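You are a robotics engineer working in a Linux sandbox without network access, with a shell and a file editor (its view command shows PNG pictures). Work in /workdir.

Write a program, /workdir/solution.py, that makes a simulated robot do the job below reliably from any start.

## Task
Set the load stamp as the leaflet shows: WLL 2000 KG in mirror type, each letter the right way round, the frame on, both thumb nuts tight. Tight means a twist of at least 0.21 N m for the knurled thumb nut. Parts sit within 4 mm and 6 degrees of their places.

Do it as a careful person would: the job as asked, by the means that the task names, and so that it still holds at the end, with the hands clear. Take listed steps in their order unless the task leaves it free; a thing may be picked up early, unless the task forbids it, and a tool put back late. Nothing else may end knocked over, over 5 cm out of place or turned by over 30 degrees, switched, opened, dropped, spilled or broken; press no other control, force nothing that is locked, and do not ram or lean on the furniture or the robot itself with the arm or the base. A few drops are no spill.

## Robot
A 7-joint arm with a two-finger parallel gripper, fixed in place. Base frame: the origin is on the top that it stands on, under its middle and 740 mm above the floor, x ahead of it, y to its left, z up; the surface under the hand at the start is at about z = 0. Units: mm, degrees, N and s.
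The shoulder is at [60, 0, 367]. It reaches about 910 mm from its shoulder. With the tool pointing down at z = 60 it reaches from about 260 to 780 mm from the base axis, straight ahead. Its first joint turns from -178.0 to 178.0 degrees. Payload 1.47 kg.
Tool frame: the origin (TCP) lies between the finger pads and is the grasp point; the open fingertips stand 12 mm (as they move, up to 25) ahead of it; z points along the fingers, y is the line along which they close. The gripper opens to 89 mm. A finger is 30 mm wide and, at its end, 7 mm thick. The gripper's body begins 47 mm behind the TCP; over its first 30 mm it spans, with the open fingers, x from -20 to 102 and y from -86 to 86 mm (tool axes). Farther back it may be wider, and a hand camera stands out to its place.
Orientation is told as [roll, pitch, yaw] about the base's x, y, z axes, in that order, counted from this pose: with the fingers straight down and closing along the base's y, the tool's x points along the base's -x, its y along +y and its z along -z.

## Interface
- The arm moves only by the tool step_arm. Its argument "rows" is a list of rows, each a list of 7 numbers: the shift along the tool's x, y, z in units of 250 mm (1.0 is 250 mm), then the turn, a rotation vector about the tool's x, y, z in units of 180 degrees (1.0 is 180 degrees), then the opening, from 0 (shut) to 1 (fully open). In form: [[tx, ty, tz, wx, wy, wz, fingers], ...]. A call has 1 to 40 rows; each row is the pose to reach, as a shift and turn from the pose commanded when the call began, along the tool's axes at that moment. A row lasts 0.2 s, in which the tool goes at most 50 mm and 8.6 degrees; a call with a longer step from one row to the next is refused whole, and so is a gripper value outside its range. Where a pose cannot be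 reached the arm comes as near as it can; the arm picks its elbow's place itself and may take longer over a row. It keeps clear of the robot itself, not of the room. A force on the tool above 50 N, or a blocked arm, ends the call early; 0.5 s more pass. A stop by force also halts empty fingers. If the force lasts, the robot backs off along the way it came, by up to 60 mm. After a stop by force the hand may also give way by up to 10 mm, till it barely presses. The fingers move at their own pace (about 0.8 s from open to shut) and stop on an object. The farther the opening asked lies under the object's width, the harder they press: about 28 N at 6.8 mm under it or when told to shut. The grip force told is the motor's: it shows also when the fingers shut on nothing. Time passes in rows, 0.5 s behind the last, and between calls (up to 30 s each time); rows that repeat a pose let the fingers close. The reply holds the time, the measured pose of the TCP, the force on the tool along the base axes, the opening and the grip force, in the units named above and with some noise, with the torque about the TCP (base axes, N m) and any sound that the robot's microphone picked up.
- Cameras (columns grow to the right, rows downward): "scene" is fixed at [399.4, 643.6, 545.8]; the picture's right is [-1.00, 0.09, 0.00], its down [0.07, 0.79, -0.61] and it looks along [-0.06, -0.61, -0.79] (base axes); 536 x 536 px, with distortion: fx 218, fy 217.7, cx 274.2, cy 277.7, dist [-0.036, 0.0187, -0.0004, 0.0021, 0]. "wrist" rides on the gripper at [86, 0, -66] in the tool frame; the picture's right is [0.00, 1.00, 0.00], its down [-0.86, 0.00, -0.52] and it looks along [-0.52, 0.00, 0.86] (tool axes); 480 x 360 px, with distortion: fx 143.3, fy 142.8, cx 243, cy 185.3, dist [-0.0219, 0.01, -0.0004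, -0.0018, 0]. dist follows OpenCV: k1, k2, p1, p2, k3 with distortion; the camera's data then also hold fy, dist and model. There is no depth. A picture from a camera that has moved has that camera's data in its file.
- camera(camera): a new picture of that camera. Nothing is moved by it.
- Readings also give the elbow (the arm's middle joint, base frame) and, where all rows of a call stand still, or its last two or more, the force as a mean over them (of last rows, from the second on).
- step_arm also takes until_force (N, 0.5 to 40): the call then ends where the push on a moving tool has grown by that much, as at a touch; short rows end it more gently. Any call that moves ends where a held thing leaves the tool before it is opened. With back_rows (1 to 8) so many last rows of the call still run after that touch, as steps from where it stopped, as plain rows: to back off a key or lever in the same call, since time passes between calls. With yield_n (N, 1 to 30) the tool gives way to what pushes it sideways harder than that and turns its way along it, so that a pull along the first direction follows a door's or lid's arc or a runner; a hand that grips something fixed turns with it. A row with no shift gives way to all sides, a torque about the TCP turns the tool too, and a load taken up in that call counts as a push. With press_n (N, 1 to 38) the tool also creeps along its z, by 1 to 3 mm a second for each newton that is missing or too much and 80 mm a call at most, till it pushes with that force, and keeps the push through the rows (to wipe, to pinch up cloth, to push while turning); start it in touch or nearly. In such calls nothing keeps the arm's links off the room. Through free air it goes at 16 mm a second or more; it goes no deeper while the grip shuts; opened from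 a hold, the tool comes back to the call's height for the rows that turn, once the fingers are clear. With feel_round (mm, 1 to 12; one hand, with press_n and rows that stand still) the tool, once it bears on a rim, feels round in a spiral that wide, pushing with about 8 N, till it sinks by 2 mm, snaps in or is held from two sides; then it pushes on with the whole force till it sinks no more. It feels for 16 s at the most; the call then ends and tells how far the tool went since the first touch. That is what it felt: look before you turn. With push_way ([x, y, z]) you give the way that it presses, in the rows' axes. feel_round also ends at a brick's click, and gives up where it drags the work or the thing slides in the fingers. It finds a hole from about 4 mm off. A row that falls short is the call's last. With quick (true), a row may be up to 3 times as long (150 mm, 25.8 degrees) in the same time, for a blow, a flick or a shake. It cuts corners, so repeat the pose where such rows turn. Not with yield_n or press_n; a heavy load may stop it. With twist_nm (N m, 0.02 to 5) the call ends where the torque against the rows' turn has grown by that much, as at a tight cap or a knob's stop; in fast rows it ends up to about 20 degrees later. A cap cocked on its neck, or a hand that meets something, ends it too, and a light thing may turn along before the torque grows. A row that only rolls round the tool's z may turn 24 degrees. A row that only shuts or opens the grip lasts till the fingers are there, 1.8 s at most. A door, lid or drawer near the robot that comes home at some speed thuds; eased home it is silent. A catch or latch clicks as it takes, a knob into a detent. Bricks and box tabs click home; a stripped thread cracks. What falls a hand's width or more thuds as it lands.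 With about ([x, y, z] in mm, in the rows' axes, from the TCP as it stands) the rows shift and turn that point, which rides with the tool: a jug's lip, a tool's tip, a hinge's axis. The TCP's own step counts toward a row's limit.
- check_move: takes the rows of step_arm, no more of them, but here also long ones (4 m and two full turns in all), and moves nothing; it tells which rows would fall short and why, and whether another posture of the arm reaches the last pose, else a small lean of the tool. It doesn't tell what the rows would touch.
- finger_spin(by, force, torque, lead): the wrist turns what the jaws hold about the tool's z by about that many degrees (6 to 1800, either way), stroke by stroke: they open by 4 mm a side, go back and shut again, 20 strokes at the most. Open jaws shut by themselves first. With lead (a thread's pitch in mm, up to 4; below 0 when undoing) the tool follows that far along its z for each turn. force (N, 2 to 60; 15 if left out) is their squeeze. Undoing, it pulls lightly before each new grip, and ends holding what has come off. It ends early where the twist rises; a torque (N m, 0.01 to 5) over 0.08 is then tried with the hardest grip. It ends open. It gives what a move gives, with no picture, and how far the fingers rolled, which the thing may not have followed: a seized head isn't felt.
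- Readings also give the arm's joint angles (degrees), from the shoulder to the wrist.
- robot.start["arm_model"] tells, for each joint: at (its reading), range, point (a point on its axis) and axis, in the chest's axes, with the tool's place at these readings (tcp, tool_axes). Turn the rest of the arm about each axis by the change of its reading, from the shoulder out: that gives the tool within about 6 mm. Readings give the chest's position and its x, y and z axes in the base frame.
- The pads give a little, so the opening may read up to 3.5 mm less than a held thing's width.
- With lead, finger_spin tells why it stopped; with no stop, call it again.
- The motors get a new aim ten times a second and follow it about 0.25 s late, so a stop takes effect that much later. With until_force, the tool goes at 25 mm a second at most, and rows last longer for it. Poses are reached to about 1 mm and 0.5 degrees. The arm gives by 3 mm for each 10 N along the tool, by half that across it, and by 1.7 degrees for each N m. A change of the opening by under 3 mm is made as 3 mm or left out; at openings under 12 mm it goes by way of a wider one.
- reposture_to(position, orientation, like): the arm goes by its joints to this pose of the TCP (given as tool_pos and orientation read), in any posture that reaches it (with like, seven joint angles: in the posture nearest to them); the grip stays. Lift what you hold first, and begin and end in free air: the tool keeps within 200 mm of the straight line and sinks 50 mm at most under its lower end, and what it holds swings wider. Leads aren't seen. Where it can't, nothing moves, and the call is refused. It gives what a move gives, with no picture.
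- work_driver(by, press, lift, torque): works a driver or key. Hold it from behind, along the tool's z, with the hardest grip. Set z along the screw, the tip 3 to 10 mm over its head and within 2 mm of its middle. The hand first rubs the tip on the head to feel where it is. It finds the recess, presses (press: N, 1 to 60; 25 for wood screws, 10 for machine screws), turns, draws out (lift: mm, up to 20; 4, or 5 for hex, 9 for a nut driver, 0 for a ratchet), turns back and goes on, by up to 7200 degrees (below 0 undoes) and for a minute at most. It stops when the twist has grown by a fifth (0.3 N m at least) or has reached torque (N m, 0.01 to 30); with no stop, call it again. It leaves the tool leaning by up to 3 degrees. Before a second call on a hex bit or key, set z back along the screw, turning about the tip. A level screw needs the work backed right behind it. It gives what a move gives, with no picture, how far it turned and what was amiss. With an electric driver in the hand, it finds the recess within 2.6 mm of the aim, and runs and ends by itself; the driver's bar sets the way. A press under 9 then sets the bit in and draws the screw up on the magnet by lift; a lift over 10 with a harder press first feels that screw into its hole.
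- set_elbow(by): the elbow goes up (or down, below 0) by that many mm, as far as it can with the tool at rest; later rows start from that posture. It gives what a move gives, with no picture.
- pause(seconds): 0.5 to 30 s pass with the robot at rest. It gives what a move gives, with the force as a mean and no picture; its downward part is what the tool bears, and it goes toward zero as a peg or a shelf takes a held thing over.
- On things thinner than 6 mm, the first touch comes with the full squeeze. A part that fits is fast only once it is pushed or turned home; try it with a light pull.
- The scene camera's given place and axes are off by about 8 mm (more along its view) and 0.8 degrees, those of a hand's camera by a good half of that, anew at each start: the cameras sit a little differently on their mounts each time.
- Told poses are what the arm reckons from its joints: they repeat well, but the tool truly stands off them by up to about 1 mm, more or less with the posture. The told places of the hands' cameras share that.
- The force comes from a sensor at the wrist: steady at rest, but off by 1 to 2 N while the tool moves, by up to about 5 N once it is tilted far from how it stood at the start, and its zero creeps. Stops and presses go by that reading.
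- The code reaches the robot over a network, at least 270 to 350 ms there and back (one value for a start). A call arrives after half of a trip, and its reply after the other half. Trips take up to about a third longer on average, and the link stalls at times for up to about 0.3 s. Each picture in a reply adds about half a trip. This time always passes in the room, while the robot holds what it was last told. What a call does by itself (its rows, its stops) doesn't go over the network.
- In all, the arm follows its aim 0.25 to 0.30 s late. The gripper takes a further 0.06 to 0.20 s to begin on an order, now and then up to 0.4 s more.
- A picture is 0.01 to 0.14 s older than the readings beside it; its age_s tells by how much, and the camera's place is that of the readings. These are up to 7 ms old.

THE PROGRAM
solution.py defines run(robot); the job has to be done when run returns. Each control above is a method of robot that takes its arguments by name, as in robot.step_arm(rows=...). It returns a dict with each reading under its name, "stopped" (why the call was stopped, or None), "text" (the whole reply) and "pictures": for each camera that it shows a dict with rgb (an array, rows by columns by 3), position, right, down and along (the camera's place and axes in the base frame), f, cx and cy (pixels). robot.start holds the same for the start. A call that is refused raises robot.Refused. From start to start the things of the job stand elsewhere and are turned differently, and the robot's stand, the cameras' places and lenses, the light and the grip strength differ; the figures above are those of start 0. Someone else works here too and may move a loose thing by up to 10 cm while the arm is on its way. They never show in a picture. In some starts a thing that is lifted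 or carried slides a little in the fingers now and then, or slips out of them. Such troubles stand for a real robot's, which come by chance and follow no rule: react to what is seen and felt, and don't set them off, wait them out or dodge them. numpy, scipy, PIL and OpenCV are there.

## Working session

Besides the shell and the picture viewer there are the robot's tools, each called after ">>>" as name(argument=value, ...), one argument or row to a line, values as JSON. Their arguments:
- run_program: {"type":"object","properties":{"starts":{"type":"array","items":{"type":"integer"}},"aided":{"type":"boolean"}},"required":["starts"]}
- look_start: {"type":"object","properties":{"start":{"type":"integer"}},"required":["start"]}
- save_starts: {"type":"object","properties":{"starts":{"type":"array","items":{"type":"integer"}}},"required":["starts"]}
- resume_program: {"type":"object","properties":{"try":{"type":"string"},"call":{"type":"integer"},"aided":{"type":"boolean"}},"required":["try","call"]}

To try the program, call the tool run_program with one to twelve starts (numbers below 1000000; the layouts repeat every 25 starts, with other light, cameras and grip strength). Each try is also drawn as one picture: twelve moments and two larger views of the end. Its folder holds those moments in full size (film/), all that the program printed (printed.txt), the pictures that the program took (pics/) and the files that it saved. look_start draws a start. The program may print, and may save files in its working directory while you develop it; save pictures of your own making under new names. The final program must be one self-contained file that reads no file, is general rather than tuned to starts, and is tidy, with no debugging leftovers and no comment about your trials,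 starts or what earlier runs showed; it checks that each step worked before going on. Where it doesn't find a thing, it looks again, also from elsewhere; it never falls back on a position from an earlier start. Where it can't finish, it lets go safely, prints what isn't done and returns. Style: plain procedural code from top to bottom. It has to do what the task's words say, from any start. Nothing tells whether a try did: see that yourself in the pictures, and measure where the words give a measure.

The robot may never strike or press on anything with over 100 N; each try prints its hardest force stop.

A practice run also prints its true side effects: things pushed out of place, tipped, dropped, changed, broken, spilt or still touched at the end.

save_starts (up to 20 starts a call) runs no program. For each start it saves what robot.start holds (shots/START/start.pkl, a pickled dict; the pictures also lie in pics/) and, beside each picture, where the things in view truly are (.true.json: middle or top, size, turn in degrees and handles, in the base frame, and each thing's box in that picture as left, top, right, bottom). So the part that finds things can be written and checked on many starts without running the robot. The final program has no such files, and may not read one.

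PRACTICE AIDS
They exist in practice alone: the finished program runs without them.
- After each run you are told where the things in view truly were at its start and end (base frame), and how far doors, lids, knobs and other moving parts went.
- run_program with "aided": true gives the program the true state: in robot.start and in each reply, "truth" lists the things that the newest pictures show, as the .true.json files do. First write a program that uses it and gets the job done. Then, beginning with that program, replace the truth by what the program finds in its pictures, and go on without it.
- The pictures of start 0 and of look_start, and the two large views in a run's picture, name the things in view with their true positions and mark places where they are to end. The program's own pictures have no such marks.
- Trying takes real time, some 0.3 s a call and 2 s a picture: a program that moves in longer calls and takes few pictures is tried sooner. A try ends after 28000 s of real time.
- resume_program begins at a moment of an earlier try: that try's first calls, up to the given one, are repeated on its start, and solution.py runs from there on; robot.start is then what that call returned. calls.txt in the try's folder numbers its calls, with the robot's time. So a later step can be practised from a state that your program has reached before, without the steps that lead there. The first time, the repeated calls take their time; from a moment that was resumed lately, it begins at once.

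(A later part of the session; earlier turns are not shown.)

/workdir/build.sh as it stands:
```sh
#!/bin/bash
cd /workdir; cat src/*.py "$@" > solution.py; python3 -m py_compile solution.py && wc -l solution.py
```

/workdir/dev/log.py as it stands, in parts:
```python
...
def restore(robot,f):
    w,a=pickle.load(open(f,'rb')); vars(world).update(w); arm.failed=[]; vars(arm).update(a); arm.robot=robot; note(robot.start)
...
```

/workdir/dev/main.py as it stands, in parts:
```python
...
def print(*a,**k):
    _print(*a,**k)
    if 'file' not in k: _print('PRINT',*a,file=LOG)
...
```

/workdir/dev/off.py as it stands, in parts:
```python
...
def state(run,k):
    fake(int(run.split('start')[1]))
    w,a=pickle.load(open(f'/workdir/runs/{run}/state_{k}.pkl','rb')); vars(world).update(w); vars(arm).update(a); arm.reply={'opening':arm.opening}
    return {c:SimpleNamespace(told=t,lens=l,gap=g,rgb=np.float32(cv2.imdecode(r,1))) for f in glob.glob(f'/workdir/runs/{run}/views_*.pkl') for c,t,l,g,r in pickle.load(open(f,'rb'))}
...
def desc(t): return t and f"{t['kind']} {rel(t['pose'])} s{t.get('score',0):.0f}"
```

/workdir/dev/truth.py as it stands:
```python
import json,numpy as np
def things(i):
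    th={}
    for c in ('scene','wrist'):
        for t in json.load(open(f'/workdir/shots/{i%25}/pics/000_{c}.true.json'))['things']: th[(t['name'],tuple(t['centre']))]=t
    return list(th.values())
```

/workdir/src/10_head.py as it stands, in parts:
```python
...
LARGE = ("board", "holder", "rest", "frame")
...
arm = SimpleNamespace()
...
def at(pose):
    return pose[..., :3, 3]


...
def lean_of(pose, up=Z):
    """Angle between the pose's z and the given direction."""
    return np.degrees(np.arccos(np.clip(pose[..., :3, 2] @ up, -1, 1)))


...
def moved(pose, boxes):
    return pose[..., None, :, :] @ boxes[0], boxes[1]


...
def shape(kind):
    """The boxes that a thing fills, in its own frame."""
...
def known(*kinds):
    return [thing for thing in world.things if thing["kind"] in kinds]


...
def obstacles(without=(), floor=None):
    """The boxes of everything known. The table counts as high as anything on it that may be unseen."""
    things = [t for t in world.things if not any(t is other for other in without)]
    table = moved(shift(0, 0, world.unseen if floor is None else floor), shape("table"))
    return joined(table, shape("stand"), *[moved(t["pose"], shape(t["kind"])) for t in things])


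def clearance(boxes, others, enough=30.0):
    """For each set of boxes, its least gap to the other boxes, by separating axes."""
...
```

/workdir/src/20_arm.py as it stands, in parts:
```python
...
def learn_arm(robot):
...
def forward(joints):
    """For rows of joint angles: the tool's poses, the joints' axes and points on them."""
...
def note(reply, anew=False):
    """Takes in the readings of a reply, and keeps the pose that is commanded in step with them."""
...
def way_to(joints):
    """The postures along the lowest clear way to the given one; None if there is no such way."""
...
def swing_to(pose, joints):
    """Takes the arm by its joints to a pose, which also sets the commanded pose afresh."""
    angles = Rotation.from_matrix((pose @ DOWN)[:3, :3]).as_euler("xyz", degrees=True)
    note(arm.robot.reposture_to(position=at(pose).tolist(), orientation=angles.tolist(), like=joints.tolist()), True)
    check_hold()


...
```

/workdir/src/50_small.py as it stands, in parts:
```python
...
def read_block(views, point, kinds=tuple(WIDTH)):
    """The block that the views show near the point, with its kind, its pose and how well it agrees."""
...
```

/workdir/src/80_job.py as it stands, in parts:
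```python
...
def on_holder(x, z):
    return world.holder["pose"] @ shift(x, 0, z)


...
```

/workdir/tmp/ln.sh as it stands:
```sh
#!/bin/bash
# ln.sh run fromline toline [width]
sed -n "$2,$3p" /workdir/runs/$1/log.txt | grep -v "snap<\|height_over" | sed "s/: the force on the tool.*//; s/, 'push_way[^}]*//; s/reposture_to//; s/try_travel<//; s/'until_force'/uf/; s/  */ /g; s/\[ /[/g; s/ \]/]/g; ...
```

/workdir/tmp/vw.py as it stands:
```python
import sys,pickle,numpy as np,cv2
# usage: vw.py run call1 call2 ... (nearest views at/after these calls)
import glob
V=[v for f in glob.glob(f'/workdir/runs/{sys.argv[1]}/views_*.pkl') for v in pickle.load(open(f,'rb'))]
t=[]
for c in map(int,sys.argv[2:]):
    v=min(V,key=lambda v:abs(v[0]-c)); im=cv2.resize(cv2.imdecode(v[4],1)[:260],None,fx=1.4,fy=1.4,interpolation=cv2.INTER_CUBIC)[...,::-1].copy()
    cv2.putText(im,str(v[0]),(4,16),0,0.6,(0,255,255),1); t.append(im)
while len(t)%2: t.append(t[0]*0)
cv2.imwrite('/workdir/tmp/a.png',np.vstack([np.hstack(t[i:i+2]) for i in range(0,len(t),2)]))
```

View /workdir/runs/022_start10/film.png

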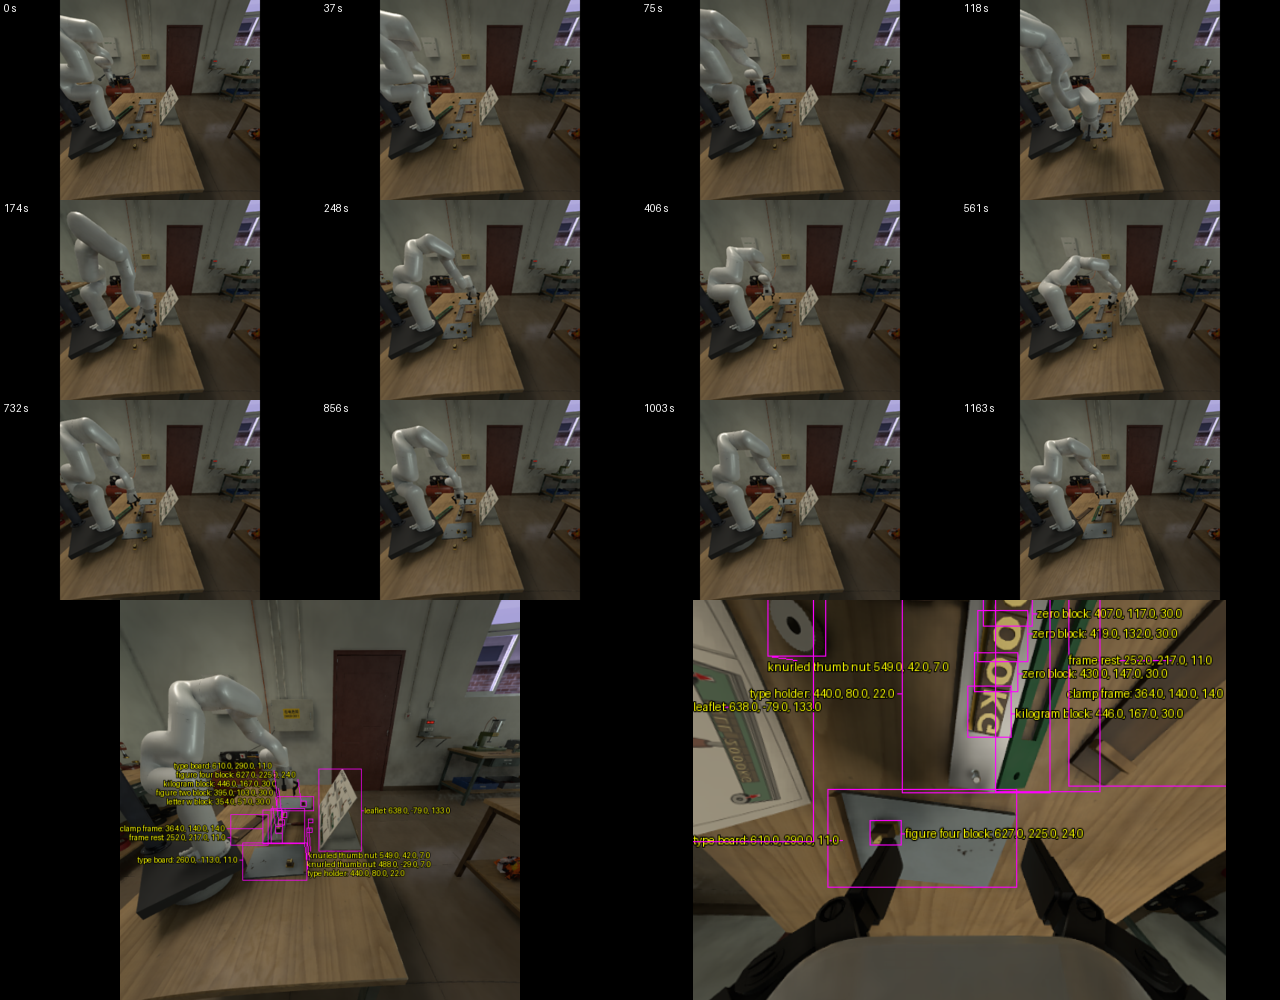

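```bash
cd /workdir && n=$(grep -n "STEP 10" runs/022_start13/log.txt | cut -d: -f1); tmp/ln.sh 022_start13 $((n+8)) $((n+75)) 180 | grep -v "look<\|## touch\|CHECKP" | head -42; grep -n "VIEWS" dev/*.py | cut -c1-200
```

```text
547 t1017 swing_to<travel uvz [56.8 -199.9 115.3] rpy [0.2 -0.1 3.1] F [-0.6 -0 -0.7] T [-0.01 -0.1 -0.01] op 60.8 | 
 ## fit_edges 217 1v frame uvz[57.6 -199.5 21] yaw-177 lean0 s0 0.0s
 ## is_there frame uvz[57.6 -199.5 21] yaw-177 lean0 s0 True 0.0s
549 t1020 move<pick_up<take_frame 2 {uf: 8} uvz [58 -199.3 70.6] rpy [-0.3 0.1 2.6] F [-0.6 -0 -0.4] T [-0.03 -0.11 0] op 60.8 | 
550 t1022 move<touch<g 6 {uf: 6} uvz [57.9 -198.8 40.3] rpy [-0.3 0.2 2.6] F [-0.5 0.2 -0.5] T [-0.04 -0.09 -0.01] op 60.8 | 
551 t1024 move<grip<pick_up 3 uvz [58.1 -199.1 40.3] rpy [-0.4 0.1 2.6] F [-0.4 0 -0.1] T [-0.02 0.11 -0.02] op 46.0 | 
552 t1025 move<pick_up<take_frame 3 uvz [58.5 -198.9 99.8] rpy [-0.4 0.7 2.7] F [-0.3 0.3 -4.9] T [-0.06 0.26 0] op 46.0 | 
553 t1027 swing_to<travel uvz [-0.8 -106.3 190.6] rpy [3.5 -0.2 -10.7] F [-0.7 -0.3 -1.7] T [0.04 -0.12 -0.01] op 46.0 | 
554 t1029 swing_to<travel uvz [-22.5 16 211.8] rpy [0.1 -0.2 -0.7] F [-0.3 -0 -1.7] T [0 -0.05 0] op 46.0 | 
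555 t1031 swing_to<travel uvz [-0.2 -0.6 102.8] rpy [0.2 -0.1 -0.2] F [-0.5 -0.2 -1.5] T [0.01 -0.14 -0.01] op 46.0 | 
556 t1033 move<fumble<lower_frame 6 uvz [50.4 -170.8 118.4] rpy [-0.2 0.5 14.1] F [-1.6 0.2 -3] T [-0 0.16 0.02] op 46.0 | 
557 t1035 move<fumble<lower_frame 2 uvz [57.1 -166.4 117.3] rpy [-0 -0.4 22.3] F [-0.3 -0.2 -0.5] T [0.02 -0.05 -0.02] op 54.3 | 
558 t1037 move<grip<fumble 3 uvz [57.1 -166.4 117.2] rpy [-0 -0.4 22.3] F [-0.4 -0.2 -0.5] T [0 -0.07 -0.02] op 0.0 | 
PRINT Trouble in putting the frame on: CHAOS dropped the frame.
559 t1038 move<let_go<insist 1 uvz [57.1 -166.3 120.4] rpy [0 -0.3 22.3] F [-0.6 -0.1 -0.3] T [0 -0.09 0] op 0.0 | 
560 t1040 move<grip<put_frame_on 3 uvz [57.3 -166.1 120.1] rpy [-0 -0.4 22.3] F [-0.6 -0.1 -0.4] T [-0.01 -0.09 -0.01] op 88.8 | 
561 t1042 swing_to<look uvz [123.3 -125.5 262.8] rpy [0.2 0.1 31.4] F [-0.6 -0 -0.6] T [0 -0.1 -0.03] op 88.8 | 
563 t1047 swing_to<look uvz [62.5 -157.2 99.4] rpy [0 0 -118.8] F [-0.7 -0.3 -0.5] T [0.03 -0.11 -0.01] op 88.8 | 
565 t1051 swing_to<look uvz [64.1 -165.6 99.3] rpy [-0.1 -0.1 16.3] F [-0.6 -0.1 -0.4] T [0.01 -0.11 -0.01] op 88.8 | 
566 t1055 swing_to<look uvz [66 -174.6 98.7] rpy [0 0 151.5] F [-0.8 -0 -0.3] T [0 -0.13 -0.01] op 88.8 | 
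568 t1058 swing_to<look uvz [-86.1 -219 99.2] rpy [0 0 151.4] F [-0.5 -0.1 -0.5] T [0.01 -0.08 0] op 88.8 | 
570 t1063 swing_to<look uvz [36.2 -123.7 99] rpy [0 0.1 1.4] F [-0.7 -0.1 -0.5] T [0.02 -0.1 -0.01] op 88.8 | 
 ## fit_edges 446 4v frame uvz[48.4 -170.5 14.3] yaw-162 lean8 s0 0.2s
 ## frame rpy [6.4 -4.8 -162.5] offs [216.2 19.6]
 TRUE frame [48.8 -169.1 17] yaw 17 tilt 7 [0.0, 35.0] {}
572 t1065 swing_to<look uvz [-14.1 -41.2 123.2] rpy [-0.1 0 -28.6] F [-0.5 -0.2 -0.6] T [0.01 -0.08 0] op 88.8 | 
574 t1068 swing_to<look uvz [93 -87.3 122.7] rpy [0.1 0 -88.7] F [-0.4 -0 -0.3] T [-0.01 -0.06 -0.01] op 88.8 | 
 ## fit_edges 236 2v [270.08 368.5 0] -91.24 0.0s
576 t1070 move<grip<pick_up 3 uvz [92.1 -87 122.9] rpy [0 0 -88.9] F [-0.5 -0.1 -0.5] T [-0.01 -0.08 -0.02] op 60.8 | 
577 t1074 swing_to<travel uvz [50.1 -164.4 108.8] rpy [-6.5 4.8 17.4] F [-0.3 -0.4 -0.6] T [0.03 -0.06 -0.01] op 60.8 | 
 ## fit_edges 216 1v frame uvz[48.1 -170.1 14.9] yaw-163 lean8 s0 0.0s
 ## is_there frame uvz[48.1 -170.1 14.9] yaw-163 lean8 s0 True 0.0s
579 t1077 move<pick_up<take_frame 2 {uf: 8} uvz [50.4 -163 64.1] rpy [-6.5 4.8 17.3] F [-0.4 -0.1 -0.6] T [-0.01 -0.07 -0.01] op 60.8 | 
580 t1079 move<touch<g 6 {uf: 6} uvz [49.2 -167.5 33.7] rpy [-6.5 4.8 17.4] F [-0.4 -0 -0.5] T [-0.02 -0.08 0] op 60.8 | 
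581 t1080 move<grip<pick_up 3 uvz [48.9 -167.3 34.1] rpy [-6.5 4.8 17.4] F [-0.4 -0 0.1] T [0.04 -0.13 -0.01] op 46.0 | 
582 t1082 move<pick_up<take_frame 3 uvz [49.7 -167.2 93.5] rpy [-6.5 5 17.4] F [0.4 0 -4.9] T [-0.05 0.26 -0.02] op 46.0 | 
PRINT Trouble in putting the frame on: no clear way leads to a pose.
583 t1085 move<grip<let_go 3 uvz [49.2 -167 94.2] rpy [-6.4 4.9 17.4] F [-0.5 -0.1 -2.1] T [-0.01 -0.04 0] op 46.0 | 
584 t1086 move<let_go<insist 2 uvz [49.1 -167.6 109.7] rpy [-6.3 5.2 17.6] F [0.2 -0.3 -4.6] T [-0.06 0.22 -0.04] op 46.4 | 
PRINT Trouble in putting the frame on: no clear way leads to a pose.
585 t1089 move<grip<let_go 3 uvz [48.7 -167.5 110.3] rpy [-6.4 5.1 17.5] F [-0.9 0.2 -2.9] T [0.03 0.08 0.04] op 46.4 | 
586 t1090 move<let_go<insist 1 uvz [48.7 -167.5 110.3] rpy [-6.4 5.1 17.5] F [-1.1 0.2 -2.9] T [0.02 0.09 0.04] op 46.4 | 
dev/e3.py:8:    pickle.dump(VIEWS,open('views.pkl','wb'))
dev/main.py:31:_snap=snap; VIEWS=[]
dev/main.py:33:    v=_snap(); VIEWS.append((CALLS[0],v.told,v.lens,v.gap,v.rgb.astype(np.uint8)))
dev/main.py:59:    finally: [pickle.dump(VIEWS[k:k+60],open(f'views_{k}.pkl','wb')) for k in range(0,len(VIEWS),60)]
```

View /workdir/runs/022_start13/film.png

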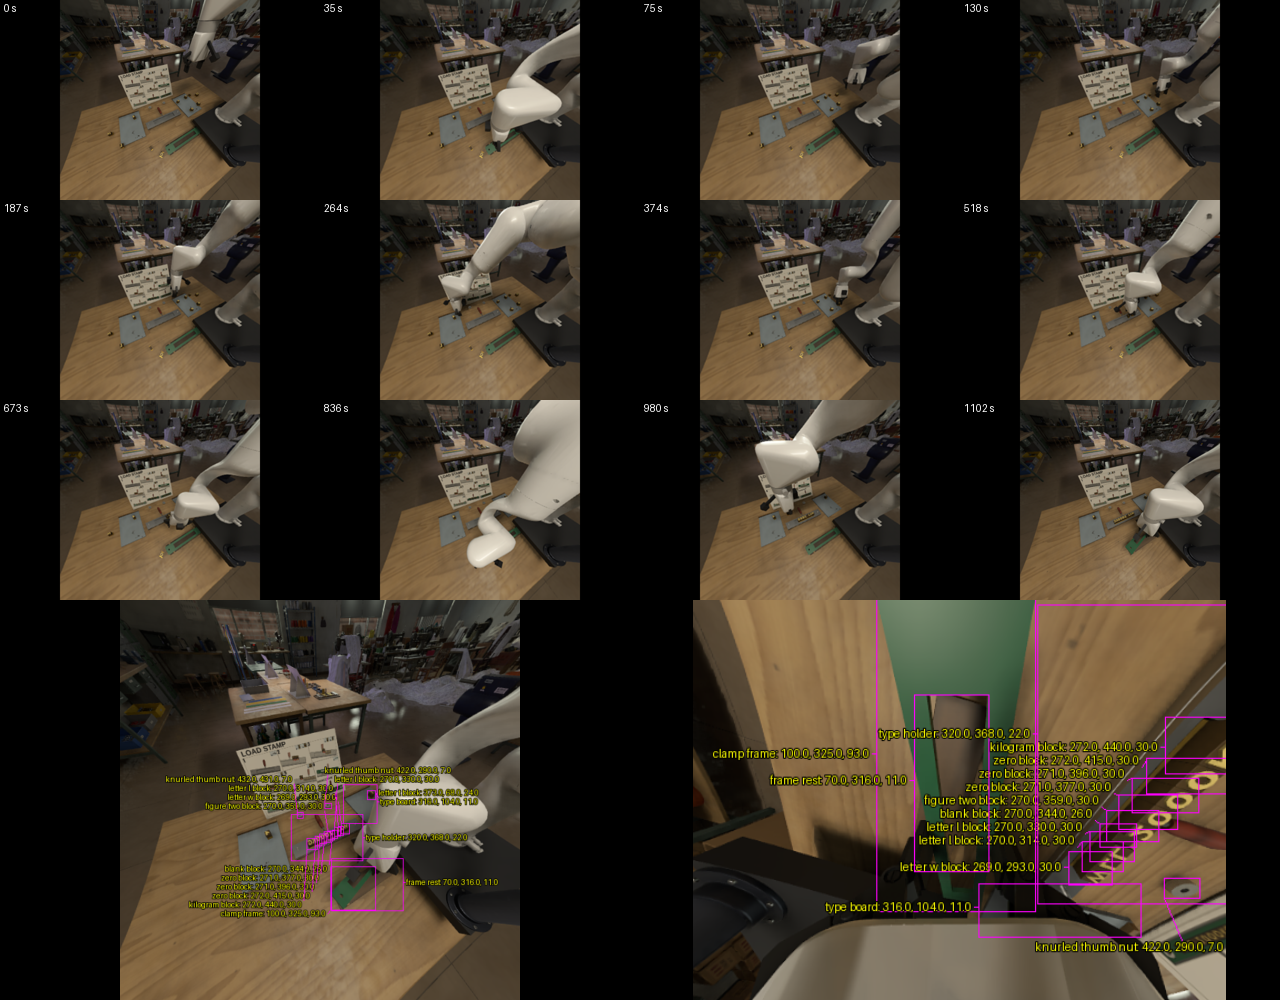

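```bash
cd /workdir && sed -i "s/v.gap,v.rgb.astype(np.uint8)))/v.gap,cv2.imencode('.png',v.rgb.astype(np.uint8))[1]))/" dev/main.py; n=$(grep -n "CHAOS" runs/022_start6/log.txt | head -1| cut -d: -f1); tmp/ln.sh 022_start6 $((n+20)) $((n+95)) 200 | grep -v "<look\|CHECKP\|fit_edges\|frame rpy" | head -32; echo; n=$(grep -n "frame has slipped" runs/022_start5/log.txt | head -1| cut -d: -f1); tmp/ln.sh 022_start5 $((n-6)) $((n+1)) 200
```

```text
563 t1086 move<grip<pick_up 3 uvz [94.8 -86.5 122.3] rpy [0 0.1 -86.6] F [-0.3 -0.9 -0] T [0.11 -0.03 0] op 54.7 | 
564 t1088 swing_to<travel uvz [20.8 -134.4 100.4] rpy [-0.2 -0.2 -19.9] F [0 -0.1 0] T [0.02 0 0.01] op 54.7 | 
 ## is_there frame uvz[21.2 -134.8 0.1] yaw160 lean0 s0 True 0.0s
566 t1091 move<pick_up<take_frame 2 {uf: 8} uvz [21.4 -134.9 55] rpy [0.3 0.1 -20.1] F [-0.6 -0.7 0.2] T [0.11 -0.07 0] op 54.7 | 
567 t1094 move<touch<g 7 {uf: 6} uvz [20.6 -134.8 26.8] rpy [0.3 0.2 -20.1] F [-0.6 -0.7 1.4] T [0.15 -0.09 0.01] op 54.7 | stopped in row 7
 ## touch 1.5 0.0s
568 t1096 move<grip<pick_up 3 uvz [20.1 -134.8 29.5] rpy [0.1 0.2 -20.1] F [-0.5 -1.1 5.9] T [0.03 -0.15 -0.01] op 0.0 | 
569 t1098 move<grip<pick_up 3 uvz [20.4 -134.6 29.4] rpy [0.2 0 -20.2] F [-0.3 -0.7 0.5] T [0.09 -0.06 -0.01] op 54.7 | 
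570 t1100 move<pick_up<take_frame 3 uvz [22.9 -135.2 97.4] rpy [0.2 0.1 -20.2] F [-0.7 -0.4 -0.2] T [0.06 -0.08 -0.01] op 54.7 | 
PRINT Trouble in putting the frame on: the fingers did not close on the frame.
571 t1101 move<let_go<insist 1 uvz [22.8 -135 119.9] rpy [0.2 0 -20.2] F [-0.2 -0.7 -0.1] T [0.08 -0.02 0] op 54.7 | 
572 t1103 move<grip<put_frame_on 3 uvz [22.6 -135 119.9] rpy [0.2 0 -20.2] F [-0.2 -0.7 -0.1] T [0.1 -0.03 0] op 89.0 | 
 TRUE frame [-5.5 -118.4 3] yaw -24 tilt 0 [0.0, 5.0] {}
590 t1131 move<grip<pick_up 3 uvz [95.2 -86 122.9] rpy [0 0 -87] F [-0.5 -0.6 -0.1] T [0.06 -0.05 0] op 60.8 | 
591 t1133 swing_to<travel uvz [-6.7 -117.5 100.1] rpy [-0.3 -0.3 -24] F [-0.1 -0.6 0.3] T [0.07 0 -0.01] op 60.8 | 
 ## is_there frame uvz[-5.8 -117.5 0.2] yaw156 lean0 s0 True 0.0s
593 t1136 move<pick_up<take_frame 2 {uf: 8} uvz [-5.2 -117.4 55.1] rpy [-0.3 0.2 -24] F [-0.3 -0.6 -0.1] T [0.08 -0.04 0] op 60.8 | 
594 t1138 move<touch<g 7 {uf: 6} uvz [-6 -117 25.4] rpy [-0.3 0.2 -24] F [-0.3 -0.5 -0.1] T [0.06 -0.03 0] op 60.8 | 
 ## touch 0.5 0.0s
595 t1140 move<grip<pick_up 3 uvz [-5.9 -116.9 25.7] rpy [0 0.3 -24.1] F [-0.2 -0.7 0.1] T [0.16 0.18 -0.02] op 46.1 | 
596 t1142 move<pick_up<take_frame 3 uvz [-5 -118.1 85.1] rpy [0.1 0.2 -24] F [-0.2 -0.8 -0.9] T [0.12 -0.01 -0.02] op 46.1 | 
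597 t1144 swing_to<travel uvz [-0.5 0.2 108.5] rpy [0.1 0.1 -0.2] F [-0.3 -0.7 -1.4] T [0.11 -0.02 0] op 46.1 | 
598 t1147 move<fumble<lower_frame 7 uvz [16.6 -176 126.9] rpy [0.8 0.8 -8.5] F [-6.3 11.4 0.1] T [0.41 0.06 1.52] op 53.1 | 
PRINT Trouble in putting the frame on: the frame has slipped in the fingers.
599 t1148 move<grip<let_go 3 uvz [16.6 -176 126.8] rpy [0.8 0.8 -8.6] F [-6.3 11.2 -0.1] T [0.44 0.06 1.51] op 53.1 | 
600 t1150 move<let_go<insist 1 uvz [16.6 -176 126.8] rpy [0.8 0.8 -8.6] F [-6.3 11.2 -0.1] T [0.46 0.06 1.51] op 53.1 | 
PRINT Trouble in putting the frame on: no clear way leads to a pose.
601 t1153 move<grip<let_go 3 uvz [16.6 -176 126.8] rpy [0.8 0.8 -8.6] F [-6.3 11.2 -0.1] T [0.44 0.04 1.51] op 53.1 | 
602 t1154 move<let_go<insist 1 uvz [16.6 -176 126.8] rpy [0.8 0.8 -8.6] F [-6.3 11.2 -0.1] T [0.42 0.02 1.5] op 53.1 | 
PRINT Trouble in putting the frame on: no clear way leads to a pose.
603 t1157 move<grip<let_go 3 uvz [16.6 -176 126.8] rpy [0.8 0.8 -8.6] F [-6.3 11.1 -0.1] T [0.42 0.06 1.5] op 53.1 | 
604 t1158 move<let_go<insist 1 uvz [16.6 -176 126.8] rpy [0.8 0.8 -8.6] F [-6.2 11.1 -0.1] T [0.43 0.08 1.51] op 53.1 | 

 ## is_there frame uvz[-5.9 -73.5 14.3] yaw-169 lean8 s0 True 0.0s
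563 t1113 move<pick_up<take_frame 2 {uf: 8} uvz [-11.1 -69.3 63.6] rpy [-5.9 -4.6 10.9] F [0.3 -0.3 0] T [0.04 0.05 0] op 54.7 | 
564 t1115 move<touch<g 6 {uf: 6} uvz [-7.8 -71.9 33.5] rpy [-5.9 -4.6 10.9] F [0.6 -0.6 -0.3] T [0.08 0.08 0] op 54.7 | 
 ## touch 0.2 0.0s
565 t1117 move<grip<pick_up 3 uvz [-8.1 -71.5 33.6] rpy [-5.9 -4.6 10.9] F [0.7 -0.4 0.7] T [0.01 0.05 -0.01] op 46.1 | 
566 t1118 move<pick_up<take_frame 3 uvz [-7.6 -71.9 94] rpy [-5.9 -4.6 10.9] F [0.6 -0.5 0.6] T [0.09 0.11 -0.01] op 21.8 | stopped in row 3: the held thing left the tool; the commanded pose is now th
PRINT Trouble in putting the frame on: the frame has slipped in the fingers.
CHECKPOINT T566 call 566
```

```bash
cd /workdir && n=$(grep -n "STEP 3 " runs/022_start9/log.txt | head -1| cut -d: -f1); grep KNOWN runs/022_start9/log.txt | sed 's/  */ /g; s/KNOWN//' | tr '\n' ';'; echo; tmp/ln.sh 022_start9 $((n)) $((n+330)) 170 | grep "##\|PRINT\|TRUE\|stopped" | grep -v "## touch\|agreement\|fit_edges" | head -48
```

```text
  holder uvz[ 0. -0. 0.] yaw0 lean0 s0;  frame uvz[ -16.3 -170.3 21. ] yaw173 lean0 s0;  leaflet uvz[-12.3 303.9 0. ] yaw2 lean0 s0;  board uvz[-311.8 -48.7 0. ] yaw12 lean0 s0;  board uvz[264.3 68.3 0. ] yaw-3 lean0 s0;  rest uvz[ -16.3 -170.3 0. ] yaw173 lean0 s0;  W uvz[326.1 5.5 9. ] yaw-85 lean0 s258;  T uvz[308.2 120.5 9. ] yaw-9 lean0 s180;  0 uvz[399.3 116.3 0. ] yaw164 lean0 s227;  0 uvz[254.2 46.3 9. ] yaw-144 lean0 s222;  KG uvz[108.4 161.7 0. ] yaw102 lean0 s309;  nut uvz[ 54.7 118.9 0. ] yaw138 lean0 s143;  L uvz[-72.7 157.7 0. ] yaw70 lean0 s165;  nut uvz[-194.6 134.4 0. ] yaw138 lean0 s137;  4 uvz[-283.2 13.2 9. ] yaw19 lean0 s216;  blank uvz[-282.7 -48.9 9. ] yaw121 lean0 s48;  L uvz[-269.6 -100.5 9. ] yaw144 lean0 s184;  2 uvz[-392.9 -114.7 6. ] yaw137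 lean21 s162;  0 uvz[-433.2 29.7 9.5] yaw-40 lean90 s220;
 ## setting_grasp L uvz[-269.6 -100.5 9] yaw144 lean0 s184 -> cost2.1 side0.0 0.1s
 ## is_there L uvz[-269.6 -100.5 9] yaw144 lean0 s184 True 0.0s
 TRUE L [23 0.3 96] yaw 0 tilt 0 [80.0, 111.0] {}
 TRUE L [55.5 0.5 30] yaw 0 tilt 0 [15.0, 46.0] {}
 ## holder_stays True 0.0s
298 t550 move<touch<g 13 {uf: 3} uvz [22.8 -0 51.5] rpy [0.1 -0.3 179.9] F [-0.3 0.4 0.6] T [-0.07 -0.07 -0.01] op 22.1 | stopped in row 12
 ## feel_into True 0.0s
304 t562 move<touch<g 15 {uf: 4} uvz [16.7 0.5 49.8] rpy [-0.1 -0.1 -179.9] F [-1.1 0.2 0] T [-0.1 -0.05 -0.02] op 0.0 | stopped in row 15
 ## is_there L uvz[39 -0 15] yaw0 lean0 s184 False 0.0s
 TRUE L [39.3 0.4 30] yaw 0 tilt 0 [15.0, 46.0] found mid None
 TRUE L [55.5 0.5 30] yaw 0 tilt 0 [15.0, 46.0] found mid None
 ## inspect block [39 -0 30] -> None 2.5s
PRINT Trouble in setting block 3 (L): the L is not where it was.
 ## setting_grasp 0 uvz[-433.2 29.7 9.5] yaw-40 lean90 s220 -> None 0.0s
 ## plan_shift 0 uvz[-433.2 29.7 9.5] yaw-40 lean90 s220 -> w22 cost2.7 tilt40 to uvz[-120.5 -87.1 9.5] yaw169 lean90 tilt40 1.7s
 ## is_there 0 uvz[-433.2 29.7 9.5] yaw-40 lean90 s220 True 0.0s
332 t615 move<touch<g 14 {uf: 3} uvz [-102.7 -81.9 33] rpy [-0.1 39.9 -162.4] F [-0.3 0.1 0.7] T [-0.14 0.01 -0.08] op 22.1 | stopped in row 13
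 TRUE 0 [-106.8 -83 10] yaw -162 tilt 90 [0.0, 19.0] found mid [-106.3 -82.6 9.5]
 ## inspect block [-106 -82 10] -> 0 uvz[-120.8 -87.1 9.5] yaw168 lean90 s154 3.0s
 ## setting_grasp 0 uvz[-120.8 -87.1 9.5] yaw168 lean90 s154 -> None 0.0s
 ## plan_shift 0 uvz[-120.8 -87.1 9.5] yaw168 lean90 s154 -> w22 cost2.7 tilt50 to uvz[-87.2 116.7 0] yaw-162 lean0 tilt40 0.4s
 ## is_there 0 uvz[-120.8 -87.1 9.5] yaw168 lean90 s154 True 0.0s
PRINT Trouble in setting block 3 (L): no clear way leads to a pose.
369 t679 move<touch<g 13 {uf: 3} uvz [-73.7 104.6 33.2] rpy [0.1 50 -42.5] F [-0.2 -0.1 0.9] T [-0.13 0 0.09] op 22.1 | stopped in row 13
 TRUE 0 [-88.8 118.2 10] yaw 138 tilt 90 [0.0, 19.0] found mid [-89 117.7 9.5]
 ## inspect block [-87 117 10] -> 0 uvz[-100.4 127.8 9.5] yaw110 lean90 s165 2.8s
 ## setting_grasp 0 uvz[-100.4 127.8 9.5] yaw110 lean90 s165 -> None 0.0s
 ## plan_shift 0 uvz[-100.4 127.8 9.5] yaw110 lean90 s165 -> w22 cost2.4 tilt50 to uvz[-106 -82.4 0] yaw138 lean0 tilt40 0.4s
 ## is_there 0 uvz[-100.4 127.8 9.5] yaw110 lean90 s165 True 0.0s
402 t740 move<touch<g 13 {uf: 3} uvz [-123.2 -66.7 33.6] rpy [0 -40 -42.4] F [-0.2 0.7 1.2] T [-0.16 -0.04 -0.08] op 22.1 | stopped in row 13
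 TRUE 0 [-106.2 -82.3 15] yaw -42 tilt 0 [0.0, 31.0] found mid [-106 -82.2 15.3]
 ## inspect block [-106 -82 15] -> 0 uvz[-106 -82.2 0] yaw138 lean0 s218 2.8s
 TRUE blank [-334.6 -27.4 20] yaw -56 tilt 0 [9.0, 31.0] found mid [-334.6 -27.8 20]
 ## inspect block [-321 -28 14] -> blank uvz[-334.6 -27.8 9] yaw124 lean0 s97 5.3s
 ## inspect block [-381 -97 14] -> None 4.5s
 ## inspect block [-13 62 14] -> None 10.5s
 ## inspect block [9 64 14] -> None 8.9s
 ## inspect block [82 -157 14] -> None 4.6s
 ## inspect block [90 -63 14] -> None 5.5s
 ## inspect block [119 -34 14] -> None 8.7s
 ## inspect block [-4 196 14] -> None 4.6s
 ## inspect block [-28 -142 14] -> None 8.9s
 ## inspect block [21 -149 14] -> None 8.7s
```

```bash
cd /workdir && grep -n -B4 -A14 "is_there L uvz\[39" runs/022_start9/log.txt | sed 's/  */ /g' | cut -c1-130 | grep "snap\|agreem"; python3 tmp/vw.py 022_start9 307 310 313 316
```

```text
411-307 snap<snap<is_there camera {'camera': 'wrist'}
412- ## agreement L [123. 125.] [-1 -1]
416-310 snap<snap<look camera {'camera': 'wrist'}
420-314 snap<snap<look camera {'camera': 'wrist'}
424-318 snap<snap<look camera {'camera': 'wrist'}
```

View /workdir/tmp/a.png

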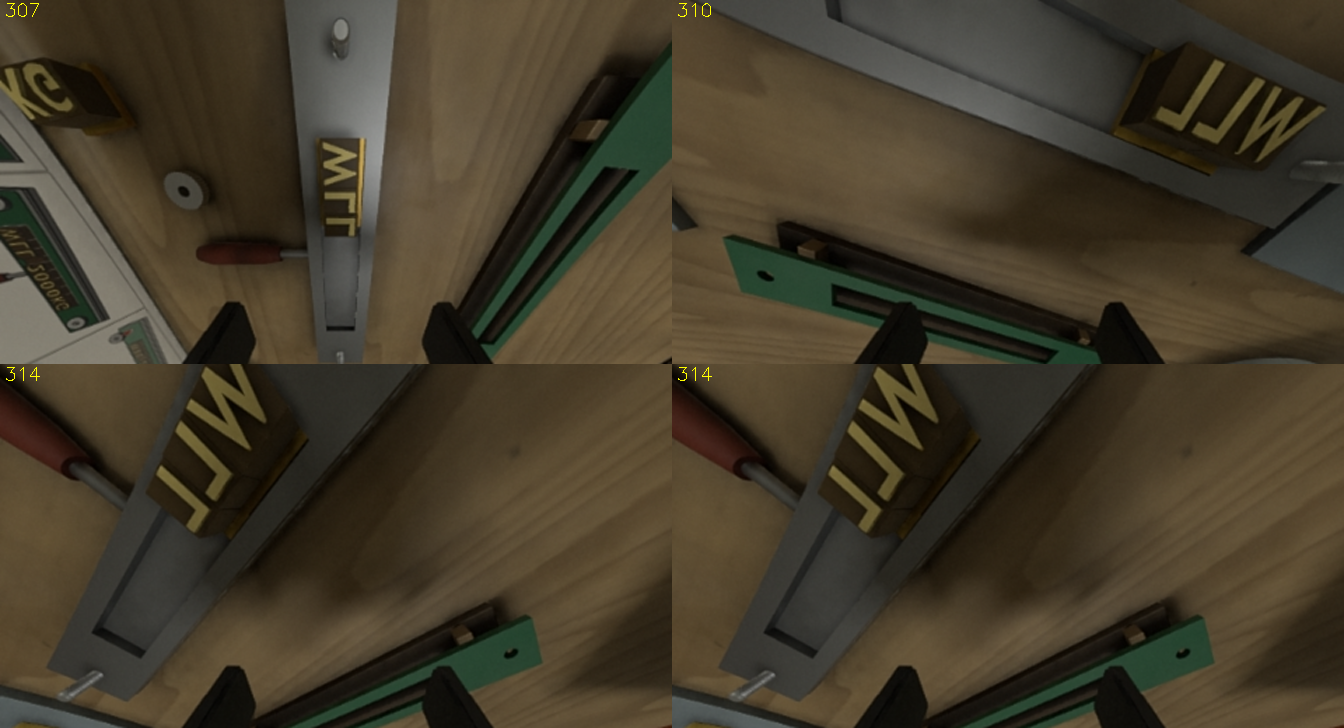

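```bash
cd /workdir && ls runs/022_start9/ | grep state_T | head -3; cat > tmp/r1.py <<'E'
exec(open('/workdir/dev/off.py').read())
V=state('022_start9','T318')
views=[V[310],V[314],V[318]]; p=at(on_holder(39,27))
_r=refined
def refined(b,*a):
    r=_r(b,*a); print(desc(r),r['leans'],clearance(moved(r['pose'],shape(r['kind'])),obstacles(known(*LARGE),-9)).round(1)); return r
print(desc(read_block(views,p)))
E
python3 tmp/r1.py
```

```text
state_T1007.pkl
state_T1238.pkl
state_T318.pkl
blank uvz[40.6 -4.1 44.3] yaw-172 lean180 s40 False [-0.5]
blank uvz[40.6 -4.1 44.3] yaw7 lean180 s39 False [-0.5]
T uvz[40.1 -1.2 22.3] yaw180 lean0 s37 False [-4.2]
T uvz[40.1 -1.2 22.3] yaw-0 lean0 s25 False [-4.2]
blank uvz[38.1 -0.2 22.3] yaw179 lean0 s41 False [2.7]
blank uvz[38.1 -0.2 22.3] yaw-1 lean0 s40 False [2.7]
L uvz[ 42.5 -15.3  30.3] yaw90 lean90 s35 False [-6.6]
L uvz[ 42.5 -15.3  30.3] yaw-119 lean90 s42 False [-6.5]
4 uvz[42.4  0.5 50.8] yaw99 lean180 s30 False [-7.7]
4 uvz[42.4  0.4 50.8] yaw-81 lean180 s30 False [-7.7]
T uvz[43.2  0.3 50.8] yaw95 lean180 s42 False [-8.1]
T uvz[43.2  0.3 50.8] yaw-85 lean180 s41 False [-8.1]
0 uvz[41.7 -0.1 22.3] yaw179 lean0 s28 False [-4.4]
0 uvz[41.7 -0.1 22.3] yaw-1 lean0 s28 False [-4.4]
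2 uvz[ 43.5 -15.3  31.3] yaw98 lean90 s17 False [-6.4]
2 uvz[ 43.5 -15.3  31.3] yaw-112 lean90 s26 False [-6.6]
L uvz[ 42.9 -15.2  30.5] yaw149 lean91 s39 True [-7.2]
L uvz[ 42.5 -15.3  30.3] yaw-119 lean90 s42
```

```bash
cd /workdir && for s in 4 9; do n=$(grep -n "no clear way" runs/022_start$s/log.txt | head -1| cut -d: -f1); tmp/ln.sh 022_start$s $((n-12)) $((n+14)) 170 | grep -v "## touch\|agreement\|CHECKP\|<look" | head -17; echo; done
```

```text
 ## is_there L uvz[25.2 89.8 8] yaw144 lean90 s148 True 0.0s
307 t596 move<pick_up<shift_block 2 {uf: 8} uvz [82.2 83.2 50.5] rpy [0.1 50 -6.7] F [1.5 0.8 1] T [-0.1 0.02 0.14] op 37.1 | 
308 t598 move<touch<g 6 {uf: 6} uvz [58.8 86.3 30.9] rpy [0.1 49.9 -6.7] F [1.8 0.9 1] T [-0.1 0.05 0.14] op 37.1 | 
309 t600 move<grip<pick_up 3 uvz [58.3 86.3 31.2] rpy [0.1 50 -6.6] F [1.5 0.6 1.2] T [-0.05 0.03 0.1] op 22.0 | 
310 t602 move<pick_up<shift_block 3 uvz [58.4 86 91.4] rpy [0 49.9 -6.7] F [1.6 0.6 -0.1] T [-0.08 0.04 0.1] op 22.0 | 
311 t604 swing_to<travel uvz [58.5 86.5 371.7] rpy [0.4 49.9 -6.2] F [1.5 0.8 0] T [-0.1 0.02 0.13] op 22.0 | 
312 REFUSED it found no way there; nothing moved
313 t606 swing_to<travel uvz [58.2 86.6 412.1] rpy [0.5 49.9 -6.2] F [1.5 0.7 -0.2] T [-0.09 0.04 0.11] op 22.0 | 
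314 REFUSED it found no way there; nothing moved
315 REFUSED it found no way there; nothing moved
PRINT Trouble in setting block 3 (L): no clear way leads to a pose.
316 t608 move<grip<let_go 3 uvz [58.3 86.6 411.7] rpy [0.4 49.9 -6.2] F [1.6 0.7 -0.1] T [-0.1 0.03 0.13] op 22.0 | 
317 t609 move<let_go<insist 1 uvz [58.3 86.6 411.7] rpy [0.4 49.9 -6.3] F [1.6 0.7 -0.1] T [-0.09 0.03 0.12] op 22.0 | 
318 t612 swing_to<travel uvz [57.7 86.4 592.9] rpy [0.4 49.8 -6.4] F [1.4 0.9 0] T [-0.1 0.01 0.12] op 22.0 | 
319 REFUSED it found no way there; nothing moved
320 t614 swing_to<travel uvz [39.3 194.7 561.2] rpy [-29.8 40.5 -51.8] F [1.3 1 -0.1] T [-0.11 -0.01 0.14] op 22.0 | 
321 REFUSED it found no way there; nothing moved

 ## is_there 0 uvz[-120.8 -87.1 9.5] yaw168 lean90 s154 True 0.0s
354 t654 move<pick_up<shift_block 2 {uf: 8} uvz [-67 -70.2 52] rpy [0.4 50.1 17.5] F [-0.5 0.5 0.5] T [-0.05 -0.09 0.15] op 37.1 | 
355 t656 move<touch<g 7 {uf: 6} uvz [-88.5 -77 33.2] rpy [0.4 50.1 17.5] F [-0.4 0.5 0.6] T [-0.06 -0.09 0.15] op 37.1 | 
356 t658 move<grip<pick_up 3 uvz [-88.4 -76.8 33.3] rpy [0.4 50 17.5] F [-0.4 0.6 0.7] T [-0.07 -0.09 0.17] op 22.1 | 
357 t660 move<pick_up<shift_block 3 uvz [-88.5 -76.7 92.9] rpy [0.3 50 17.4] F [-0.4 0.6 -0.6] T [-0.07 -0.11 0.15] op 22.1 | 
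358 t662 swing_to<travel uvz [-88.6 -77.1 272.8] rpy [0.2 50.1 17.4] F [-0.5 0.5 -0.7] T [-0.06 -0.11 0.16] op 22.1 | 
359 REFUSED it found no way there; nothing moved
360 t664 swing_to<travel uvz [-88.4 -78.1 372.5] rpy [0.1 50.2 17.4] F [-0.7 0.6 -0.7] T [-0.05 -0.13 0.16] op 22.1 | 
361 REFUSED it found no way there; nothing moved
362 t666 swing_to<travel uvz [-88.2 -78.3 413.2] rpy [0.1 50.1 17.5] F [-0.6 0.5 -0.8] T [-0.07 -0.11 0.16] op 22.1 | 
363 REFUSED it found no way there; nothing moved
PRINT Trouble in setting block 3 (L): no clear way leads to a pose.
364 t667 move<grip<let_go 3 uvz [-88.2 -78.1 412.8] rpy [0.1 50.2 17.4] F [-0.6 0.6 -0.8] T [-0.08 -0.12 0.17] op 22.1 | 
365 t668 move<let_go<insist 1 uvz [-88.2 -78.1 412.8] rpy [0.1 50.2 17.4] F [-0.6 0.6 -0.8] T [-0.07 -0.1 0.16] op 22.1 | 
366 t671 swing_to<travel uvz [-204 -22.1 347.2] rpy [-46 64.3 -43.6] F [-0.1 0.8 -0.6] T [-0.06 -0.08 0.21] op 22.1 | 
367 t673 swing_to<travel uvz [-73.7 103.9 92.8] rpy [-0.1 50.1 -42.2] F [-0.5 0.7 -0.9] T [-0.12 0.02 0.09] op 22.1 | 
368 t675 move<lower_onto<put_down 2 {uf: 6} uvz [-73 104.2 53.4] rpy [0.1 50 -42.5] F [-0.4 0.3 -0.5] T [-0.12 0 0.07] op 22.1 | 
```

```bash
cd /workdir && sed -n 356,362p runs/022_start9/calls.txt | cut -c1-200; grep -c REFUSED runs/02[12]*/log.txt; cat > tmp/r2.py <<'E'
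exec(open('/workdir/dev/off.py').read())
for run,k in (('022_start9','T363'),('022_start4','T315')):
    state(run,k); print(arm.joints.round(), np.round(arm.failed), arm.limits.T)
    for f in arm.failed[-3:]:
        print(np.round(way_to(f)))
E
python3 tmp/r2.py
```

```text
356 658.2 s step_arm
357 659.9 s step_arm
358 661.9 s reposture_to
359 664.0 s reposture_to
360 665.5 s reposture_to
361 667.3 s step_arm
362 668.4 s step_arm
runs/021_start0/log.txt:0
runs/021_start12/log.txt:0
runs/021_start3/log.txt:0
runs/021_start8/log.txt:0
runs/022_start10/log.txt:0
runs/022_start13/log.txt:0
runs/022_start2/log.txt:0
runs/022_start4/log.txt:6
runs/022_start5/log.txt:0
runs/022_start6/log.txt:0
runs/022_start7/log.txt:0
runs/022_start9/log.txt:3
[  -9.   -6.    5.  126. -119.  -52.   80.] [[ 23.  55.  -8.  77. -20.  80. -34.]
 [ 22.  55.  -6.  76. -21.  80. -33.]
 [ 22.  55.  -6.  76. -21.  80. -33.]] [[-175. -116. -175.   -3. -175.  -95. -175.]
 [ 175.  118.  175.  181.  175.  178.  175.]]
[[  -9.   -8.    6.  119. -124.  -56.   89.]
 [   7.   22.   -1.   98.  -72.   14.   27.]
 [  23.   51.   -8.   77.  -21.   83.  -35.]
 [  23.   55.   -8.   77.  -20.   80.  -34.]]
[[  -9.   -8.    6.  119. -124.  -56.   89.]
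 [   6.   21.   -0.   98.  -72.   14.   27.]
 [  22.   51.   -6.   77.  -21.   83.  -35.]
 [  22.   55.   -6.   76.  -21.   80.  -33.]]
[[  -9.   -8.    6.  119. -124.  -56.   89.]
 [   6.   21.   -0.   98.  -72.   14.   27.]
 [  22.   51.   -6.   77.  -21.   83.  -35.]
 [  22.   55.   -6.   76.  -21.   80.  -33.]]
[  19.    5.   -0.  114. -122.  -58.   77.] [[81. 57. -0. 71. -5. 91. -7.]
 [81. 57. -0. 71. -5. 91. -7.]
 [81. 57. -0. 71. -5. 91. -7.]] [[-175. -116. -175.   -3. -175.  -95. -175.]
 [ 175.  118.  175.  181.  175.  178.  175.]]
[[ 50.  31.  -0.  93. -64.  16.  35.]
 [ 81.  57.  -0.  71.  -5.  91.  -7.]]
[[ 50.  31.  -0.  93. -64.  16.  35.]
 [ 81.  57.  -0.  71.  -5.  91.  -7.]]
[[ 50.  31.  -0.  93. -64.  16.  35.]
 [ 81.  57.  -0.  71.  -5.  91.  -7.]]
```

```bash
cd /workdir && cat > dev/e4.py <<'E'
def run(robot):
    np.set_printoptions(suppress=True,precision=0,linewidth=170)
    learn_arm(robot)
    A=np.array([-9,-8,6,119,-124,-56,89.]); B=np.array([23,30,-8,97,-21,83,-35.]); M=np.array([7,22,-1,98,-72,14,27.])
    def go(j,tag):
        try: swing_to(forward(j[None])[0][0],j); r='ok %s'%(arm.joints-j)
        except robot.Refused as e: r='REFUSED'
        if tag: print(tag,j,at(forward(j[None])[0][0]),round(lean_of(forward(j[None])[0][0],-Z)),r)
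    go(np.array([20,-20,0,119,-30,50,0.]),'up'); go(A,'A')
    for f in (0.3,0.6,0.8,1,1.2,1.5):
        go(A+f*(M-A),f); go(A,0)
    for f in (0.3,0.6,0.8,1,1.2,1.5):
        go(A+f*(M-A),f)
E
./build.sh dev/e4.py
```

```text
1674 solution.py
```

>>> run_program(
  starts=[9],
  aided=true,
)

```text
start 9: the program ran to its end; ended at 42 s after 20 calls; force stops 0; side effects: none; picture: runs/023_start9/film.png
truly, at the start (base frame, mm): letter w block middle [199.0, -156.0, 24.0], turned 137.0 degrees; letter l block middle [569.0, 323.0, 24.0], turned 7.0 degrees; letter l block middle [597.0, 0.0, 15.0], turned -68.0 degrees; blank block middle [613.0, 294.0, 20.0], turned 163.0 degrees; figure two block middle [653.0, 421.0, 20.0], turned -2.0 degrees; zero block middle [219.0, -287.0, 15.0], turned -154.0 degrees; zero block middle [790.0, 345.0, 10.0], turned -149.0 degrees; zero block middle [280.0, -138.0, 24.0], turned -101.0 degrees; kilogram block middle [465.0, -125.0, 15.0], turned -35.0 degrees; clamp frame middle [334.0, 205.0, 24.0], turned -145.0 degrees; knurled thumb nut middle [671.0, 99.0, 7.0], turned 165.0 degrees; knurled thumb nut middle [476.0, -57.0, 7.0], turned -171.0 degrees; frame rest middle [334.0, 205.0, 11.0], turned -145.0 degrees; type holder middle [469.0, 31.0, 22.0], turned -138.0 degrees; type board middle [634.0, 313.0, 11.0], turned -126.0 degrees; figure four block middle [655.0, 248.0, 24.0], turned -119.0 degrees
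truly, at the end (base frame, mm): letter w block middle [199.0, -156.0, 24.0], turned 137.0 degrees; letter l block middle [569.0, 323.0, 24.0], turned 7.0 degrees; letter l block middle [597.0, 0.0, 15.0], turned -68.0 degrees; blank block middle [613.0, 294.0, 20.0], turned 163.0 degrees; figure two block middle [653.0, 421.0, 20.0], turned -2.0 degrees; zero block middle [219.0, -287.0, 15.0], turned -154.0 degrees; zero block middle [790.0, 345.0, 10.0], turned -149.0 degrees; zero block middle [280.0, -138.0, 24.0], turned -101.0 degrees; kilogram block middle [465.0, -125.0, 15.0], turned -35.0 degrees; clamp frame middle [334.0, 205.0, 24.0], turned -145.0 degrees; knurled thumb nut middle [671.0, 99.0, 7.0], turned 165.0 degrees; knurled thumb nut middle [476.0, -57.0, 7.0], turned -171.0 degrees; leaflet middle [641.0, -157.0, 133.0], turned -138.0 degrees; figure four block middle [655.0, 248.0, 24.0], turned -119.0 degrees; type holder middle [469.0, 31.0, 22.0], turned -138.0 degrees; type board middle [634.0, 313.0, 11.0], turned -126.0 degrees
up [ 20. -20.   0. 119. -30.  50.   0.] [549. 104. 529.] 41 ok [-2. -0.  2.  0.  1. -1. -1.]
A [  -9.   -8.    6.  119. -124.  -56.   89.] [450. 186. 455.] 50 ok [ 1.  0. -1. -0. -0. -0.  0.]
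0.3 [  -4.    1.    4.  113. -108.  -35.   70.] [583. 191. 470.] 60 ok [-2.  0.  2.  0.  0.  0. -0.]
0.6 [  1.  10.   2. 106. -93. -14.  52.] [693. 159. 460.] 64 ok [ 1.  0. -1. -0. -1. -0.  1.]
0.8 [  4.  16.   0. 102. -82.   0.  39.] [744. 126. 433.] 62 ok [-0.  0.  0.  0.  1. -0. -1.]
1 [  7.  22.  -1.  98. -72.  14.  27.] [774.  90. 390.] 57 ok [-0.  0.  0. -0.  0.  0. -0.]
1.2 [ 10.  28.  -2.  94. -62.  28.  15.] [778.  58. 334.] 50 ok [ 1.  0. -1.  0.  0. -0. -0.]
1.5 [ 15.  37.  -4.  88. -46.  49.  -4.] [739.  31. 243.] 39 ok [ 0. -0.  0.  0. -0. -0.  0.]
0.3 [  -4.    1.    4.  113. -108.  -35.   70.] [583. 191. 470.] 60 ok [-3.  0.  3. -1. -1.  0.  1.]
0.6 [  1.  10.   2. 106. -93. -14.  52.] [693. 159. 460.] 64 ok [ 1.  0. -1. -1. -3. -0.  3.]
0.8 [  4.  16.   0. 102. -82.   0.  39.] [744. 126. 433.] 62 ok [-2.  0.  2.  0.  0.  0. -0.]
1 [  7.  22.  -1.  98. -72.  14.  27.] [774.  90. 390.] 57 ok [ 0.  0. -0.  0. -1. -0.  1.]
1.2 [ 10.  28.  -2.  94. -62.  28.  15.] [778.  58. 334.] 50 ok [ 0. -0. -0.  0.  0.  0.  0.]
1.5 [ 15.  37.  -4.  88. -46.  49.  -4.] [739.  31. 243.] 39 ok [ 0.  0. -0.  0.  0. -0. -0.]
```

```bash
cd /workdir && cat > dev/e4.py <<'E'
def run(robot):
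    np.set_printoptions(suppress=True,precision=0,linewidth=170)
    restore(robot,'/workdir/runs/022_start9/state_T363.pkl'); note(robot.start,True)
    def go(j,tag):
        j0=arm.joints
        try: swing_to(forward(j[None])[0][0],j); r='ok %s'%(arm.joints-j)
        except robot.Refused as e: r='REFUSED'
        if tag: print(tag,j,at(forward(j[None])[0][0]),round(lean_of(forward(j[None])[0][0],-Z)),r)
        return r!='REFUSED'
    S=way_to(arm.failed[0]); print(arm.joints,np.array(S))
    go(S[0],'s0'); A=arm.joints
    for f in (1,1,0.3,0.6,0.8,1.2):
        if go(A+f*(S[1]-A),f): go(A,0)
    for f in (0.25,0.5,0.75,1): go(A+f*(S[1]-A),f)
E
./build.sh dev/log.py dev/e4.py; sed -i '/^_mf=measure_frame/,$!b' dev/log.py
```

```text
1725 solution.py
```

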